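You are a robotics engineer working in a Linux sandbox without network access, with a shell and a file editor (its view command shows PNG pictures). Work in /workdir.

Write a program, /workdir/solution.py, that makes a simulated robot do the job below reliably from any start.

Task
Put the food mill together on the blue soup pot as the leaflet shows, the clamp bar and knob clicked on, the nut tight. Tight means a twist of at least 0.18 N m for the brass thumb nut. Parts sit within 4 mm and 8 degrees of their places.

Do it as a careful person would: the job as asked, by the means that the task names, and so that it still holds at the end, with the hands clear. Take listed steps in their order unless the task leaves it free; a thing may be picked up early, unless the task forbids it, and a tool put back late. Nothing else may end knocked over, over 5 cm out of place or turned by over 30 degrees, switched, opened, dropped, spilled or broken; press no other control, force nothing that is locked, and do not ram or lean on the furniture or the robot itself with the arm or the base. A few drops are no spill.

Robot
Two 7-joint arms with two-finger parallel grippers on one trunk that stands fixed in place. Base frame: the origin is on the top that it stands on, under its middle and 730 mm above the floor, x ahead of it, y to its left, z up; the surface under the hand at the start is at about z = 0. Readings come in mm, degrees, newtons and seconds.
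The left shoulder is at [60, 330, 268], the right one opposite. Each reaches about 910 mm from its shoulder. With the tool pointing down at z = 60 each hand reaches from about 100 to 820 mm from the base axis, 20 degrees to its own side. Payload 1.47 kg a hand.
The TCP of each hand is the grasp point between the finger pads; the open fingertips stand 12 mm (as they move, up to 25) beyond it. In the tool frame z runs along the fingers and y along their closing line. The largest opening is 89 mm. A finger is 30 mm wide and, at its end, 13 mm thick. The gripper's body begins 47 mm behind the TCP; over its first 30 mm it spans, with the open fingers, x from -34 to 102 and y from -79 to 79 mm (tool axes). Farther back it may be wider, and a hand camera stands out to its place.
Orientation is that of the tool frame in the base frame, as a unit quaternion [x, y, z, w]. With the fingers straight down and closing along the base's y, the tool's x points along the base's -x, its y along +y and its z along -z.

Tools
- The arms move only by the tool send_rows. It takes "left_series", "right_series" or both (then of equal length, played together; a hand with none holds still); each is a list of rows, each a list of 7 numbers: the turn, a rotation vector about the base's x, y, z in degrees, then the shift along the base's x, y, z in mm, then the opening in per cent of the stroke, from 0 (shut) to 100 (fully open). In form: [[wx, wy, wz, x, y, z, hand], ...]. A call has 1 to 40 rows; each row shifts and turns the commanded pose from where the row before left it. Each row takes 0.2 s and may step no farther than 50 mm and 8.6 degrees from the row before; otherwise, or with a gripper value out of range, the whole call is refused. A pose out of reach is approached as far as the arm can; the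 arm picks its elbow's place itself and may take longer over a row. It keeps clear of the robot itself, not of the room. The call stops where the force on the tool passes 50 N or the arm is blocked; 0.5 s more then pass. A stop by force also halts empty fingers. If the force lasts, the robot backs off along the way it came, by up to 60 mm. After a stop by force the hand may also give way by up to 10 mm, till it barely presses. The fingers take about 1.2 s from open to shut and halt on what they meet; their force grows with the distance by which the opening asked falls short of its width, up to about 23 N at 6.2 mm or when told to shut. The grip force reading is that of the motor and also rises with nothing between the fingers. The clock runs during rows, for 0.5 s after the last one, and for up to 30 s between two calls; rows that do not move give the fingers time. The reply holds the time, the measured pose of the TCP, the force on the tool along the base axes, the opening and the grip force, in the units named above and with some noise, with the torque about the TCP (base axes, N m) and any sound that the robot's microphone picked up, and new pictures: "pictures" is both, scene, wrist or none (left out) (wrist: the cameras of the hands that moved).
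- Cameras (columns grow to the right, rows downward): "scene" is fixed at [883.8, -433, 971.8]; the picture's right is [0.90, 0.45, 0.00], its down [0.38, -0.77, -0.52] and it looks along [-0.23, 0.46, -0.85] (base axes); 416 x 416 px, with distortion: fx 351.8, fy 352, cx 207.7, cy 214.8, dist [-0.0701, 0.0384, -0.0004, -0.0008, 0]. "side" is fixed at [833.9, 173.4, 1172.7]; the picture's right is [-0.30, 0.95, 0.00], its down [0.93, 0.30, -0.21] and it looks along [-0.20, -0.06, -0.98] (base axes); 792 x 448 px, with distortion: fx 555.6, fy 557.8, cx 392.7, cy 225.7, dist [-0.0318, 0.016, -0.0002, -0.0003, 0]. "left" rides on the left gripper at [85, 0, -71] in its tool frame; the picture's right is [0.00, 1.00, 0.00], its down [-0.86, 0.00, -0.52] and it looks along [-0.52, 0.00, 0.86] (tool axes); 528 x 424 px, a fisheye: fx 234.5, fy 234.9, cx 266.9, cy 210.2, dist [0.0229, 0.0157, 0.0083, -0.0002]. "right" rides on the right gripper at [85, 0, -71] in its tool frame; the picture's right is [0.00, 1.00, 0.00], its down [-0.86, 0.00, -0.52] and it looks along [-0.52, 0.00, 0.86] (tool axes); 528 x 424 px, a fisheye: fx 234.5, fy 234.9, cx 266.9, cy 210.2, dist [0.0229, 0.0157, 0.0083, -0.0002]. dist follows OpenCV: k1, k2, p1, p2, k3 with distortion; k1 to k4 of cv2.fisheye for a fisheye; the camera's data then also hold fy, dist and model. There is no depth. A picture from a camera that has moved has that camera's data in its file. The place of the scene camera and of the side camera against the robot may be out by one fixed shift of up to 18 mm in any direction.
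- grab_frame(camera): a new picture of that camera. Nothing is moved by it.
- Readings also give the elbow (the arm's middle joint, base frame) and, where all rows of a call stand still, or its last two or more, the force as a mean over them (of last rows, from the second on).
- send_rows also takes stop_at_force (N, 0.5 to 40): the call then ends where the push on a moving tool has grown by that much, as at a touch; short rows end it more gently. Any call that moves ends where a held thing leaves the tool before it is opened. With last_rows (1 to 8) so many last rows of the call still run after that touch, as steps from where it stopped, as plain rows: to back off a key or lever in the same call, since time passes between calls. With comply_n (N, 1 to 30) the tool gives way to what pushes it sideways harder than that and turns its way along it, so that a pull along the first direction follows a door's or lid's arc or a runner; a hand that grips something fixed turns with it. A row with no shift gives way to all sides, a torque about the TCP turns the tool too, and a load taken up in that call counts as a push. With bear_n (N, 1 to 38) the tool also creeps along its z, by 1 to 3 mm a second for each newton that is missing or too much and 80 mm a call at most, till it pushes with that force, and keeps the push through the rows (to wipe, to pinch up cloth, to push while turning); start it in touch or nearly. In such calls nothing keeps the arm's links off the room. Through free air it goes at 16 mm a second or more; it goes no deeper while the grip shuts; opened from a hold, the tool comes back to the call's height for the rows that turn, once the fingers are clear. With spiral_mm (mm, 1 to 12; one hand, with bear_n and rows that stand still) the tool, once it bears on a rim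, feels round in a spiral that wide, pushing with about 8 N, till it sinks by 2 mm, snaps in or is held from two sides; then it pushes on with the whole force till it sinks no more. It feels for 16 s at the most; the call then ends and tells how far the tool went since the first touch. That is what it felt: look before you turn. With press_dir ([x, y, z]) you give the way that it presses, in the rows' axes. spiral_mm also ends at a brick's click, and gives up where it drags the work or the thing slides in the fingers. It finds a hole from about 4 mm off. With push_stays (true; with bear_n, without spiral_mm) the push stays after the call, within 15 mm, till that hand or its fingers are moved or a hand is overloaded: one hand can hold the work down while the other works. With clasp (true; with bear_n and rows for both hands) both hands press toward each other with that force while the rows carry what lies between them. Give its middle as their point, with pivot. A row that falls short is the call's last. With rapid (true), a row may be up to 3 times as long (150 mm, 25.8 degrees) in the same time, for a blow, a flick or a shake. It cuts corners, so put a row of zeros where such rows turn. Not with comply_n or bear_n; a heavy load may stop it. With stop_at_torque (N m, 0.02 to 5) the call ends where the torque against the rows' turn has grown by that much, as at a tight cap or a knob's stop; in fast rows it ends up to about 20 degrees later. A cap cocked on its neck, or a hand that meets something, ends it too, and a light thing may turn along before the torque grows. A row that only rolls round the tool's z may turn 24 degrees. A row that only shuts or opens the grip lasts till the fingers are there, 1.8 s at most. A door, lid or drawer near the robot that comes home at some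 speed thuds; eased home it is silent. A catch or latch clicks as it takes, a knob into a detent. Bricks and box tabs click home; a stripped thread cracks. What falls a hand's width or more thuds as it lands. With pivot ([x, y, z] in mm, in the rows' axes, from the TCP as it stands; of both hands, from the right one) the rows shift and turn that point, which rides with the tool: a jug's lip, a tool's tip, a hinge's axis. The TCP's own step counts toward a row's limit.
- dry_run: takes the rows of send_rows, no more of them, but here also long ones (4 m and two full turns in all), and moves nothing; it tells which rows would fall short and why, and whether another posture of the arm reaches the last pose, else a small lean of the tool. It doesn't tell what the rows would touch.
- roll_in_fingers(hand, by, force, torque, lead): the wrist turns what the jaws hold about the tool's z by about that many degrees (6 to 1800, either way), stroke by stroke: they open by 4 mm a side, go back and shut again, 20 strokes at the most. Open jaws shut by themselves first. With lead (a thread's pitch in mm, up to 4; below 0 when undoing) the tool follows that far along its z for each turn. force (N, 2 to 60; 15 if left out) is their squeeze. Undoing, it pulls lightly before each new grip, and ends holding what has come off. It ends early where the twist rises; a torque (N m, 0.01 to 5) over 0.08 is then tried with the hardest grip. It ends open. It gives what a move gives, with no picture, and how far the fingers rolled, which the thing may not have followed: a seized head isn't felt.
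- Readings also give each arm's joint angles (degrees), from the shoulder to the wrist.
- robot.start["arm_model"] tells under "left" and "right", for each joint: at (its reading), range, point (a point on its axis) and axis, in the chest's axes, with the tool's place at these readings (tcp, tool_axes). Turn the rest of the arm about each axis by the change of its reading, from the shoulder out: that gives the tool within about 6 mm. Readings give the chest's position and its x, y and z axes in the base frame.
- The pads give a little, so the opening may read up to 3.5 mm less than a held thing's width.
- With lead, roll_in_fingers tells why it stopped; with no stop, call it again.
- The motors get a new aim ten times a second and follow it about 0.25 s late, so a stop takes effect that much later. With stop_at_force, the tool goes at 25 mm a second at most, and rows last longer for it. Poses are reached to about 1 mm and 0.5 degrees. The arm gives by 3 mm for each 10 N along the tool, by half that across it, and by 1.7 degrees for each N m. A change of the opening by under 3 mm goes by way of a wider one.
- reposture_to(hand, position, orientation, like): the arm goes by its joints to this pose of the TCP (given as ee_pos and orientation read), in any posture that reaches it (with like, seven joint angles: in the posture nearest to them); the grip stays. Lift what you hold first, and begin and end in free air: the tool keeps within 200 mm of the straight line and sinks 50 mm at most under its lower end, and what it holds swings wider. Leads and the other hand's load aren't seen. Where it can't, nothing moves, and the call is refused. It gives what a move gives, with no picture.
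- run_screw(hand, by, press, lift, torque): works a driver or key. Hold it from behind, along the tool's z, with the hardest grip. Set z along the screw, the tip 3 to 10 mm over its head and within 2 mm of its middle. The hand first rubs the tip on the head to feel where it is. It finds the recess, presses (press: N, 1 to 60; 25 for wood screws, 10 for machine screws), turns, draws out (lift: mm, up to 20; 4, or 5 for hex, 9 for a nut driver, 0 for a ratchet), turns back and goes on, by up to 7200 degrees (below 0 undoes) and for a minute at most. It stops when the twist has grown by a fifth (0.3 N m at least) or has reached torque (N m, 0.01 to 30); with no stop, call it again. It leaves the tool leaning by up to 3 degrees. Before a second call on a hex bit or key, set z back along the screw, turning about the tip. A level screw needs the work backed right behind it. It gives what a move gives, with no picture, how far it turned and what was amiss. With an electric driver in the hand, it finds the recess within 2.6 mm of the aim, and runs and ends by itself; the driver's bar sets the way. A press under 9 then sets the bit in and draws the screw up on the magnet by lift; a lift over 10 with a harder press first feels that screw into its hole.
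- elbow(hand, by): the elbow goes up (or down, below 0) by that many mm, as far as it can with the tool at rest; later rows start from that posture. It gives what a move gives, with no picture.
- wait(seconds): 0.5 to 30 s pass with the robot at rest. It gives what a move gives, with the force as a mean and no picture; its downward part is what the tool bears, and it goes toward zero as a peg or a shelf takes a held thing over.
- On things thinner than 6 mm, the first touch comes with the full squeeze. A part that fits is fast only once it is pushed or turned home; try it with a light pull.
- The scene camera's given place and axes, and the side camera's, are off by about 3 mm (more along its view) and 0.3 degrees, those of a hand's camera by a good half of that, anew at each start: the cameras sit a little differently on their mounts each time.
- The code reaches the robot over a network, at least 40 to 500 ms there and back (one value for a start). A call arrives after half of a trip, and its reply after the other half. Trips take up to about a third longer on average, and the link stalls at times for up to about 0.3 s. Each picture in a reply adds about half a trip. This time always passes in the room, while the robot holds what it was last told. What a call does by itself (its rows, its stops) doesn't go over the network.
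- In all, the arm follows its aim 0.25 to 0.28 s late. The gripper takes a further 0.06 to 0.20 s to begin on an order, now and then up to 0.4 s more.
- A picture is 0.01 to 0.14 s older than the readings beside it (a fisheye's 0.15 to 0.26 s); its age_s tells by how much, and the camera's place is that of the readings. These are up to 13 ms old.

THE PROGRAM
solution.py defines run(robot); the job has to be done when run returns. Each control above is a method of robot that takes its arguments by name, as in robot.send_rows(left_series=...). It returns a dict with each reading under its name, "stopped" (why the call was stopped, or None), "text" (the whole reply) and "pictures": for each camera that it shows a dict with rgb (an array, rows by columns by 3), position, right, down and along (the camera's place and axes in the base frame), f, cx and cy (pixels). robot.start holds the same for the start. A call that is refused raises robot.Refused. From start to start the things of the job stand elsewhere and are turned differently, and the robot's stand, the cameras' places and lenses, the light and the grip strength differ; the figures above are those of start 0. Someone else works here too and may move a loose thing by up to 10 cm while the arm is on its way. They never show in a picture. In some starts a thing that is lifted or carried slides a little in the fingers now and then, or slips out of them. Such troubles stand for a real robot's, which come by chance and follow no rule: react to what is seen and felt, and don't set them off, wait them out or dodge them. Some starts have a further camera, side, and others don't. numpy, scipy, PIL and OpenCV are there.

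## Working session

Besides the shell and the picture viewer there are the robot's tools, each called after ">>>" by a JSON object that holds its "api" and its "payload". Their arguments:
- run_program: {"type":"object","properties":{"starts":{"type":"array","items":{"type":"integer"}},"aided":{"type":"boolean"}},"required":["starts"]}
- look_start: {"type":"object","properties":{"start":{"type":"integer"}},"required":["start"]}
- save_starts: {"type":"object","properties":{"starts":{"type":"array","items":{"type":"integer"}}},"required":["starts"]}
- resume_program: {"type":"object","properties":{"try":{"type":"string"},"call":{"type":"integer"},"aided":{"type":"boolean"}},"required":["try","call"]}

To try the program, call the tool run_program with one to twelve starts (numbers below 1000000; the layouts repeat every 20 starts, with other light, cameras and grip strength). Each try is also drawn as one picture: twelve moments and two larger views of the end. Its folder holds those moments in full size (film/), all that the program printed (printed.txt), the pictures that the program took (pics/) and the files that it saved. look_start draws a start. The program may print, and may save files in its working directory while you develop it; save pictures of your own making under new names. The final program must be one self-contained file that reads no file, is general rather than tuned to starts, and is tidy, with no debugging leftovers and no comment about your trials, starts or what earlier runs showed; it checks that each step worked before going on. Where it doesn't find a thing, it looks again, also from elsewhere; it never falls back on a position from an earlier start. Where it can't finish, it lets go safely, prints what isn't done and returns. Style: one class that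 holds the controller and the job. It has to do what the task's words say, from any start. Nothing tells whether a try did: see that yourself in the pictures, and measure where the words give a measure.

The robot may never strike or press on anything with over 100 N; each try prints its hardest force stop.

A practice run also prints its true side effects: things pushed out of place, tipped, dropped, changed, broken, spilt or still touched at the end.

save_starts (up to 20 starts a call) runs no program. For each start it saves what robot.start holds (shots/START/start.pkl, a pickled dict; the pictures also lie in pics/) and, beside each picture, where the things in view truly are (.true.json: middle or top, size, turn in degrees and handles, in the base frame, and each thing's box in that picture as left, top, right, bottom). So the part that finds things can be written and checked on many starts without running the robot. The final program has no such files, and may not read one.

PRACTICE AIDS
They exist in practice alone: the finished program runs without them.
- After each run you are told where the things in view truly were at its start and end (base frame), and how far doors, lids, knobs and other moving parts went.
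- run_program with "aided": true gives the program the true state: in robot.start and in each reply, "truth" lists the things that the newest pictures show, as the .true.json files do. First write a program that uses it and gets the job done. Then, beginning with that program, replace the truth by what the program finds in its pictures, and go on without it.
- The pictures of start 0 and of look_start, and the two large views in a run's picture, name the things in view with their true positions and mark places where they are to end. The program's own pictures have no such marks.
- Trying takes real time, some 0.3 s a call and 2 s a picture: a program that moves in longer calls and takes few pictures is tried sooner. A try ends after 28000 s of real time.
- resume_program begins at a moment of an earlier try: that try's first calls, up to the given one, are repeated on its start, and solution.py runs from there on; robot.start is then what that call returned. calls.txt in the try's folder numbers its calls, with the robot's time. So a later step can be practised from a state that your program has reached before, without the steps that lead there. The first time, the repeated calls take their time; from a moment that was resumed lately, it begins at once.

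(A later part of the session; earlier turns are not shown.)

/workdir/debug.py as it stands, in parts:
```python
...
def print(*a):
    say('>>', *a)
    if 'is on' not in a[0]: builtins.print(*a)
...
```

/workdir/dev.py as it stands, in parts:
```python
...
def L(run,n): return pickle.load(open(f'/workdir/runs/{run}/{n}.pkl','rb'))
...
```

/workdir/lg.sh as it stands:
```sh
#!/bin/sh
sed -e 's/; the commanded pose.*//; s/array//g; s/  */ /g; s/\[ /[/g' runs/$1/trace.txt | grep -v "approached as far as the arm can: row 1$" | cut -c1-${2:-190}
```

View /workdir/v/a.png

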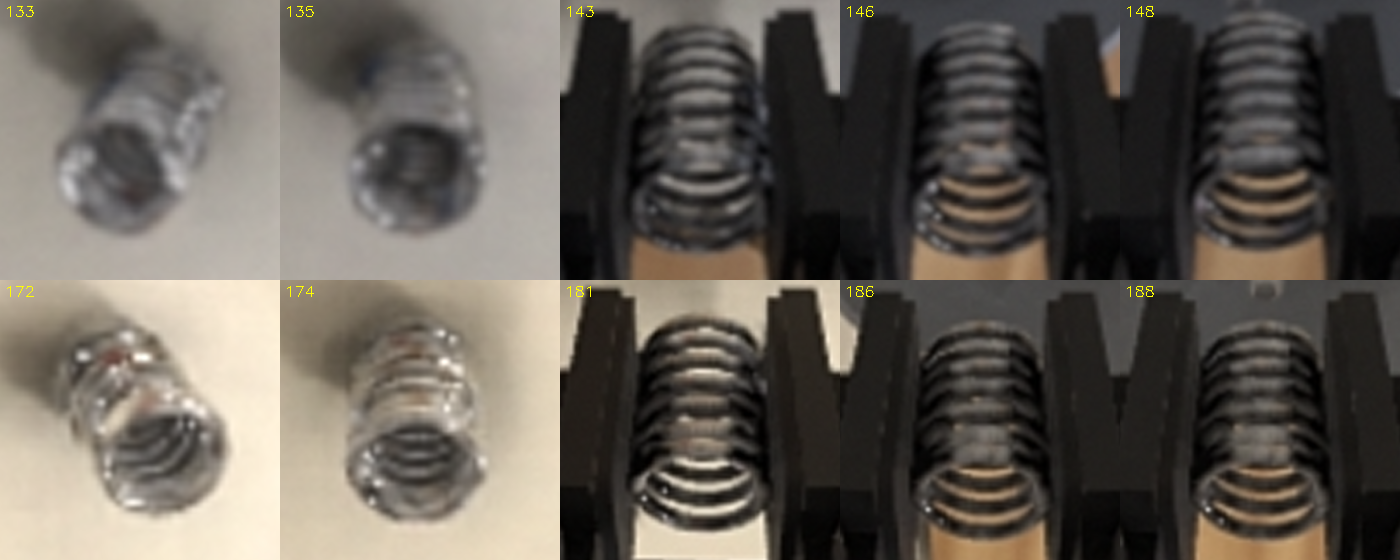

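```bash
cd /workdir && cat > t17.py <<'EOF'
from dev import *
for r in ('017_start4','017_start0','017_start3','017_start8'):
  D=L(r,'log')
  last=None;lc=0
  for l in D['looks']:
    t=l['truth'].get('leaflet')
    if t and (t['centre'],t['yaw'])!=last:
        last=(t['centre'],t['yaw']); print(r,lc,l['call'],l['hand'],l['built'][-1:],l['load'] and l['load']['name'],last,l['tools']['left'][:3,3],l['tools']['right'][:3,3])
    lc=l['call']
EOF
python3 t17.py; ./lg.sh 017_start4 150 | grep -E "HOLD|APPROACH|MOVED|turn_nut|! [^fs]"; ls runs/017_start4/film
```

```text
017_start4 0 1 left [] None ([205.0, 33.0, 133.0], 104.0) [363.  146.4 347.3] [ 665.  -330.1  216.2]
017_start4 225 229 left ['spring'] bar ([207.0, 32.0, 133.0], 104.0) [476.4 -15.6 240.7] [ 420.2 -458.   340.1]
017_start4 346 361 left ['nut'] None ([211.0, 32.0, 133.0], 103.0) [513.8 -76.2 258.6] [473.5 -12.7 190.1]
017_start4 384 398 left ['nut'] None ([220.0, 30.0, 133.0], 101.0) [513.6 -75.5 254.8] [473.5 -12.1 192.5]
017_start0 0 1 left [] None ([221.0, 256.0, 133.0], 91.0) [418.  198.8 320.4] [ 437.3 -151.8  285.6]
017_start0 130 138 left ['disc'] None ([223.0, 257.0, 133.0], 90.0) [329.7 498.8 165.1] [ 420.8 -256.   340.6]
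017_start0 138 140 left ['disc'] None ([224.0, 257.0, 133.0], 90.0) [355.2 564.4 135.3] [ 420.7 -256.1  340.6]
017_start3 0 1 left [] None ([222.0, 70.0, 133.0], 91.0) [346.7 181.7 367.4] [ 366.8 -137.1  353.1]
017_start8 0 1 left [] None ([245.0, 148.0, 133.0], 89.0) [393.5 243.7 310.2] [ 378.3 -101.6  295. ]
55s #28 APPROACH hopper right final=True cost 17.8 w6 gap 22 grip [-27.5 75.7 60.5] pitch 18 goalyaw -150 j [-8 31 15 91 -11 77 -95]
107s #64 APPROACH disc right final=True cost 5.5 w11.6 gap 27.6 grip [-0. -0. 29.] pitch 0 goalyaw 180 j [35 33 19 97 -13 53 2]
157s #99 APPROACH paddle left final=True cost 3.8 w12.4 gap 28.4 grip [-0. -0. 77.5] pitch 0 goalyaw 123 j [10 18 2 110 -1 53 -75]
213s #135 APPROACH spring right final=True cost 6.0 w19.6 gap 35.6 grip [-0. -0. 29.1] pitch 0 goalyaw -165 j [13 38 3 82 -2 60 -68]
331s #218 APPROACH bar left final=True cost 5.7 w26.6 gap 42.6 grip [-0. 0. 33.4] pitch 0 goalyaw 33 j [11 41 -4 81 3 58 -76]
337s #221 ! the left upper arm leant on something, up to 9 N
338s #222 ! the left upper arm leant on something, up to 12 N
340s #223 ! the left upper arm leant on something, up to 12 N
341s #224 ! the left upper arm leant on something, up to 11 N
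365s #241 ! heard: snap
389s #260 APPROACH crank left final=True cost 10.8 w22 gap 38 grip [-0. 0. 28.1] pitch 0 goalyaw 124 j [38 42 -20 83 7 58 104]
454s #308 APPROACH nut right final=True cost 8.1 w26.6 gap 42.6 grip [0. -0. 26.4] pitch 0 goalyaw 120 j [15 47 6 67 -5 66 -70]
498s #337 HOLD right 6.0 gap 8.0 [55. 39. 10. 90. -63. 106. -42.]
568s #351 ! the left upper arm leant on something, up to 7 N
571s #353 turn_nut 720 None holder F [0.3, -0.6, -0.5]
645s #372 turn_nut 720 None holder F [0.1, -0.1, 0.3]
721s #389 MOVED leaflet [211.0, 32.0, 133.0] [220.0, 30.0, 133.0] 0
721s #389 ! the left upper arm leant on something, up to 23 N
724s #391 turn_nut 720 None holder F [0.1, -0.4, 5.3]
776s #410 turn_nut 720 46.0 holder F [1.0, -0.9, 6.3]
830s #434 turn_nut 720 113.0 holder F [2.1, 0.8, 4.9]
872s #458 turn_nut 720 11.0 holder F [1.6, -0.5, 5.0]
905s #482 APPROACH knob right final=True cost 4.0 w25.6 gap 41.6 grip [0. -0. 29.5] pitch 0 goalyaw 120 j [2 46 2 74 -2 60 -100]
931s #499 ! heard: snap
00_0s.png
01_45s.png
02_83s.png
03_107s.png
04_135s.png
05_191s.png
06_237s.png
07_329s.png
08_406s.png
09_502s.png
10_872s.png
11_944s.png
```

```bash
cd /workdir && ls && wc -l src/* && cat src/a_geometry.py src/b_models.py
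```

```text
cal.pkl
cal2.pkl
cal3.pkl
cam.py
debug.py
dev.py
ed.py
exp.py
exp1.py
exp2.py
exp3.py
exp4.py
exp5.py
lg.sh
lib0.py
lib1.py
mk.sh
old
pics
runs
sheet.py
shots
solution.py
src
start0
t1.py
t10.py
t11.py
t12.py
t13.py
t14.py
t15.py
t16.py
t17.py
t2.py
t3.py
t4.py
t5.py
t6.py
t7.py
t8.py
t9.py
v
worlds
  245 src/a_geometry.py
   87 src/b_models.py
  277 src/c_vision.py
  218 src/d_planning.py
  694 src/e_job.py
 1521 total
"""Put the food mill together on the blue soup pot.

Lengths are in mm and angles in degrees. A pose is a 4 x 4 matrix. Every part has a small solid
model, whose pose is found by fitting the model's edges to the hand cameras' pictures.
"""
import contextlib
import functools
import itertools
import math
import re
from types import SimpleNamespace

import cv2
import numpy as np
from scipy.spatial.transform import Rotation

# ---------------------------------------------------------------------------------------- poses

X, Y, Z = np.eye(3)


def unit(v):
    return v / (np.linalg.norm(v, axis=-1, keepdims=True) + 1e-12)


def shift(x=0.0, y=0.0, z=0.0):
    pose = np.eye(4)
    pose[:3, 3] = x, y, z
    return pose


def turn(vector):
    """The pose that turns by a rotation vector."""
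    pose = np.eye(4)
    pose[:3, :3] = cv2.Rodrigues(np.radians(np.asarray(vector, float)))[0]
    return pose


def inverse(pose):
    return np.linalg.inv(pose)


def carry(pose, points):
    return np.asarray(points, float) @ pose[:3, :3].T + pose[:3, 3]


def rotation_of(pose):
    return Rotation.from_matrix(pose[:3, :3]).as_rotvec(degrees=True)


def placed(pose, position):
    """The same orientation at another position."""
    pose = pose.copy()
    pose[:3, 3] = position
    return pose


def heading(vector):
    return math.degrees(math.atan2(vector[1], vector[0]))


def wrap(angle, period=360.0):
    return (angle + period / 2) % period - period / 2


def angle_between(a, b):
    return math.degrees(math.acos(np.clip(unit(a) @ unit(b), -1, 1)))


def tilt_of(pose):
    return angle_between(pose[:3, 2], Z)


def swing(a, b):
    """The shortest turn from direction a to direction b."""
    axis = np.cross(a, b)
    if np.linalg.norm(axis) < 1e-9:
        axis = np.cross(a, X if abs(a[0]) < 0.9 else Y)
    return turn(unit(axis) * angle_between(a, b))


def yaw_of(pose):
    return heading((swing(pose[:3, 2], Z) @ pose)[:3, 0])


def level(position, yaw=0.0):
    return placed(turn(Z * yaw), position)


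def levelled(pose, pivot):
    """The pose stood upright about one of its own points."""
    return level(carry(pose, pivot), yaw_of(pose)) @ shift(*-pivot)


def apart(a, b):
    return float(np.linalg.norm(a[:3, 3] - b[:3, 3]))


def askew(a, b):
    return float(np.linalg.norm(rotation_of(a @ inverse(b))))


def midway(a, b):
    return placed(turn(rotation_of(b @ inverse(a)) / 2) @ a, (a + b)[:3, 3] / 2)


# --------------------------------------------------------------------------------------- solids


def lathe(profile, frame=shift()):
    """A solid of revolution from an anticlockwise (r, z) outline, about the frame's z."""
    start = np.array(profile, float)
    end = np.roll(start, -1, axis=0)
    normal = unit((end - start) @ np.array([[0.0, -1.0], [1.0, 0.0]]))
    return SimpleNamespace(frame=frame, back=inverse(frame), start=start, end=end, normal=normal)


def rod(radius, bottom, top, frame=shift()):
    return lathe([(0, bottom), (radius, bottom), (radius, top), (0, top)], frame)


def tube(bore, radius, bottom, top):
    return lathe([(bore, bottom), (radius, bottom), (radius, top), (bore, top)])


def box(xs, ys, zs):
    return np.array([xs, ys, zs], float).T


def solid(lathes=(), boxes=(), lines=(), sheet=(), step=1.5):
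    """A model: solids of revolution, boxes, further edges as polylines, and points of a thin sheet."""
    segments = [(a, b) for line in lines for a, b in zip(line[:-1], line[1:])]
    for low, high in boxes:
        corners = [np.where(pick, high, low) for pick in itertools.product((0, 1), repeat=3)]
        segments += [(a, b) for a, b in itertools.combinations(corners, 2) if np.sum(a != b) == 1]
    points, tangents = [np.zeros((0, 3))], [np.zeros((0, 3))]
    for a, b in segments:
        a, b = np.array(a, float), np.array(b, float)
        points.append(between(a, b, step))
        tangents.append(np.tile(unit(b - a), (len(points[-1]), 1)))
    model = SimpleNamespace(lathes=list(lathes), boxes=list(boxes), step=step,
                            points=np.vstack(points), tangents=np.vstack(tangents))
    model.skin = np.vstack([surface(model, min(2.5 * step, 4)), *sheet])
    model.middle = (model.skin.min(axis=0) + model.skin.max(axis=0)) / 2
    model.radius = np.linalg.norm(model.skin - model.middle, axis=1).max()
    return model


def between(a, b, step):
    count = max(1, round(np.linalg.norm(b - a) / step))
    return a + (b - a) * ((np.arange(count) + 0.5) / count)[:, None]


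def ring(radius, z, step):
    """Points and tangents of a circle about the z axis."""
    angle = np.linspace(0, 2 * np.pi, max(8, round(2 * np.pi * radius / step)), endpoint=False)
    cos, sin = np.cos(angle), np.sin(angle)
    return np.c_[radius * cos, radius * sin, z + 0 * cos], np.c_[-sin, cos, 0 * cos]


def lathe_edges(body, eye, step):
    """The creases and outlines of a solid of revolution as seen from eye."""
    eye = carry(body.back, eye)
    reach, bearing = math.hypot(eye[0], eye[1]) + 1e-9, math.atan2(eye[1], eye[0])
    points, tangents = [], []
    for i, ((r0, z0), (r1, z1), normal) in enumerate(zip(body.start, body.end, body.normal)):
        if r0 > 0:
            circle, along = ring(r0, z0, step)
            before = body.normal[i - 1]
            if before @ normal > 0.8:
                sight = np.c_[circle[:, :2] @ eye[:2] / r0 - r0, eye[2] - circle[:, 2]]
                outline = (sight @ before) * (sight @ normal) < 0
                circle, along = circle[outline], along[outline]
            points.append(circle)
            tangents.append(along)
        if normal[0] > 1e-6:
            cos = (r0 + normal[1] / normal[0] * (z0 - eye[2])) / reach
            for angle in (bearing - math.acos(cos), bearing + math.acos(cos)) if abs(cos) < 1 else ():
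                out = np.array([math.cos(angle), math.sin(angle), 0.0])
                a, b = out * (r0 + 0.02) + Z * z0, out * (r1 + 0.02) + Z * z1
                points.append(between(a, b, step))
                tangents.append(np.tile(unit(b - a), (len(points[-1]), 1)))
    return carry(body.frame, np.vstack(points)), np.vstack(tangents) @ body.frame[:3, :3].T


def hidden(model, points, eye):
    """Which of the points the model hides from eye (all in the model's frame)."""
    result = np.zeros(len(points), bool)
    length = np.linalg.norm(eye - points, axis=1, keepdims=True)
    with np.errstate(all="ignore"):
        for low, high in model.boxes:
            way = (eye - points) / length
            t0, t1 = (low + 0.02 - points) / way, (high - 0.02 - points) / way
            enter = np.maximum(np.minimum(t0, t1).max(axis=1), 0)
            result |= np.minimum(np.maximum(t0, t1).min(axis=1), length[:, 0]) > enter + 0.3
        for body in model.lathes:
            p = carry(body.back, points)
            way = (carry(body.back, eye) - p) / length
            (r0, z0), (r1, z1) = body.start.T, body.end.T
            z1 = np.where(z1 == z0, z0 + 1e-3, z1)
            slope = (r1 - r0) / (z1 - z0)
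            r, dr = r0 + slope * (p[:, 2:] - z0), slope * way[:, 2:]
            a = (way[:, :2] ** 2).sum(axis=1, keepdims=True) - dr * dr
            b = (p[:, :2] * way[:, :2]).sum(axis=1, keepdims=True) - r * dr
            c = (p[:, :2] ** 2).sum(axis=1, keepdims=True) - r * r
            root = np.sqrt(b * b - a * c)
            for t in ((-b - root) / a, (-b + root) / a):
                share = (p[:, 2:] + t * way[:, 2:] - z0) / (z1 - z0)
                result |= ((t > 0.5) & (t < length) & (share > 0) & (share < 1) & (r0 + r1 > 0)).any(axis=1)
    return result


def visible_edges(model, eye):
    parts = [(model.points, model.tangents)] + [lathe_edges(body, eye, model.step) for body in model.lathes]
    points, tangents = np.vstack([p for p, _ in parts]), np.vstack([t for _, t in parts])
    seen = ~hidden(model, points, eye)
    return points[seen], tangents[seen]


def distance(model, points):
    """The distance of points from the model's surface, below zero inside a box."""
    result = np.full(len(points), np.inf)
    for low, high in model.boxes:
        out = np.maximum(low - points, points - high)
        result = np.minimum(result, np.linalg.norm(np.maximum(out, 0), axis=1) + np.minimum(out.max(axis=1), 0))
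    for body in model.lathes:
        p = carry(body.back, points)
        flat = np.c_[np.hypot(p[:, 0], p[:, 1]), p[:, 2]][:, None] - body.start
        edge = body.end - body.start
        share = np.clip((flat * edge).sum(axis=2) / (edge * edge).sum(axis=1), 0, 1)
        result = np.minimum(result, np.linalg.norm(flat - share[..., None] * edge, axis=2).min(axis=1))
    return result


def surface(model, step):
    """Points spread over the model's surface."""
    points = [model.points[::max(1, round(step / model.step))]]
    for low, high in model.boxes:
        axes = [np.linspace(a, b, 2 + int((b - a) / step)) for a, b in zip(low, high)]
        grid = np.stack(np.meshgrid(*axes), axis=-1).reshape(-1, 3)
        points.append(grid[((grid == low) | (grid == high)).any(axis=1)])
    for body in model.lathes:
        for a, b in zip(body.start, body.end):
            points += [carry(body.frame, ring(r, z, step)[0]) for r, z in [a, *between(a, b, step)] if r > 0]
    return np.vstack(points)


# --------------------------------------------------------------------------------------- models

RED, BRASS, GREY, WOOD, BUSY = range(6, 11)
AROUND = range(0, 360, 15)


def fingertip(gap):
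    """How far the fingertips stand beyond the TCP at this opening."""
    return math.sqrt(55.3 ** 2 - (gap / 2 - 9) ** 2) - 30.2


def finger_outline():
    """Edges of the open fingers, in the tool's frame."""
    y, z = 44.6, fingertip(88.85)
    lines = [[(-12, y, z), (12, y, z)], [(-15.1, y, z - 3), (-15.1, y, z - 28)],
             [(15.2, y + 6.8, z - 2), (15.2, y + 6.8, z - 10)], [(15.2, y + 2.5, z - 1.1), (15.2, y + 5.8, z - 1.1)]]
    return solid(lines=[np.array(line) * (1, side, 1) for line in lines for side in (1, -1)], step=0.7)


def finger_boxes(gap, margin=0.0):
    y, z = gap / 2, fingertip(gap)
    half = [box((-15, 15), (y, y + 7), (z - 44, z)), box((-15, 15), (y + 7, y + 14), (z - 44, z - 13)),
            box((-19, 19), (y + 1, y + 24), (-47, z - 40))]
    return [np.sort(b * (1, side, 1), axis=0) + np.array([[-margin], [margin]]) for b in half for side in (1, -1)]


def blade(radius, count):
    """Points of the paddle's blade, which rises anticlockwise from the paddle's x axis."""
    angle = np.radians(np.linspace(0, 330.5, count))
    return np.c_[radius * np.cos(angle), radius * np.sin(angle), 2 + 3.4 * angle]


def turned(yaws, *rests):
    return [turn(Z * yaw) @ turn(rest) for rest in rests or [(0, 0, 0)] for yaw in yaws]


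def kind(model, rests, colour=None, patch=lambda skin: skin):
    """Give a model the ways it may lie, and the colour that a patch of its skin shows."""
    model.rests, model.colour, model.patch = rests, colour, patch(model.skin)
    return model


UPRIGHT = turned([0])
BOARD = box((-139, 139), (-149.5, 149.5), (0, 8.5))
MODELS = {
    "counter": kind(solid(lines=[[(-400, -603, 0), (0, -603, 0), (0, 603, 0), (-400, 603, 0)]], step=8),
                    turned(np.arange(-3, 3.1, 0.5))),
    "leaflet": kind(solid(boxes=[box((-0.5, 0), (-211, 211), (0, 302))], step=6),
                    turned(np.arange(-24, 24.1, 1.5), Y * -29.4), GREY, lambda skin: skin[skin[:, 2] < 45]),
    "board": kind(solid(boxes=[BOARD], step=6), turned(range(0, 180, 2)), WOOD, lambda skin: skin[skin[:, 2] > 8]),
    "fittings": kind(solid([rod(5.4, 9, 29, shift(-64, 75))],
                           [box((104.5, 115.5), (-45.5, 45.5), (9, 14))]), UPRIGHT),
    "pot": kind(solid([lathe([(0, 0), (70.1, 0), (70.6, 88.8), (66.9, 88.4), (66.8, 5.5), (0, 5.5)])], step=3),
                UPRIGHT, GREY, lambda skin: skin[skin[:, 2] > 88]),
    "hopper": kind(solid([lathe([(52.7, 0), (62, 0), (67, 19), (77.9, 19), (77.9, 21.5), (69.5, 21.5), (84.6, 68.6),
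                                 (82.6, 70.8), (61.2, 2), (52.7, 2)]),
                          lathe([(0, 96), (7.5, 96), (9.5, 112), (9.5, 158), (5.5, 166), (0, 166)],
                                shift(z=47.5) @ turn(Y * 90))],
                         [box((80, 96), (-8, 8), (46, 50))], step=3),
                   turned(range(0, 360, 6)), RED, lambda skin: skin[skin[:, 0] > 100]),
    "disc": kind(solid([rod(58.4, 0, 3), lathe([(0, 3), (5.8, 3), (5.8, 23), (4, 25.7), (0, 25.7)])], step=2),
                 UPRIGHT + turned(AROUND[::2], Y * 10, Y * 159), GREY),
    "paddle": kind(solid([rod(13, 10, 31), rod(6.25, 31, 88),
                          lathe([(0, 101.3), (3, 101.3), (3, 111.2), (1.7, 112.7), (0, 112.7)])],
                         [box((-3.8, 3.8), (-3.8, 3.8), (88, 101.3))], [[(13, 0, 2), *blade(54, 121), (11.3, -6.4, 21.6)]],
                         [blade(radius, 2 * radius) for radius in range(16, 54, 4)]),
                   turned(AROUND[::2], Y * 0, Y * 18, Y * -18, X * 18, X * -18) + turned(AROUND, Y * 116, Y * -116),
                   GREY, lambda skin: skin[skin[:, 2] < 25]),
    "spring": kind(solid([tube(7.4, 9.4, 1, 29)], step=1), UPRIGHT + turned(AROUND[:12], Y * 90), BUSY),
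    "bar": kind(solid([tube(7.5, 13.7, 9.5, 30.3)],
                      [box(sorted((9 * side, 90 * side)), (-10.7, 10.7), (10, 15.6)) for side in (1, -1)]
                      + [box(sorted((87 * side, 90 * side)), (-10.2, 10.2), (0, 10)) for side in (1, -1)]),
                turned(range(0, 180, 5), X * 0, X * 180) + turned(range(0, 360, 6), X * 90), RED),
    "crank": kind(solid([lathe([(0, 3.5), (3.9, 3.5), (3.9, 28.2), (2.6, 29.7), (0, 29.7)], shift(62))],
                        [box((-11, 4.5), (4.5, 11), (0, 13.8)), box((4.5, 11), (-4.5, 11), (0, 13.8)),
                         box((-4.5, 11), (-11, -4.5), (0, 13.8)), box((-11, -4.5), (-11, 4.5), (0, 13.8)),
                         box((11, 71.6), (-8, 8), (0, 3.5))], step=1),
                  turned(range(0, 360, 10), Y * 0, Y * 14, Y * -14, X * 25, X * -25, X * 90, X * -90, Y * 165), GREY),
    "nut": kind(solid([lathe([(3.15, 0), (13.2, 0), (13.2, 14.9), (12.7, 15.6), (3.15, 15.6)])], step=1),
                UPRIGHT + turned(AROUND[::3], Y * 30) + turned(AROUND[:12], Y * 90), BRASS),
    "knob": kind(solid([lathe([(0, 0), (9, 0), (12.1, 10.6), (12.9, 22.3), (11.9, 33.1), (5.3, 37.7), (0, 38)])], step=1),
                 UPRIGHT + turned(AROUND, Y * 90), RED),
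}
END_FOR_END = {name: shift(z=length) @ turn(X * 180) for name, length in (("spring", 30), ("knob", 39))}
MOUNT = shift(85.15, 0, -70.25) @ turn(Y * -31.125) @ turn(Z * 90)
```

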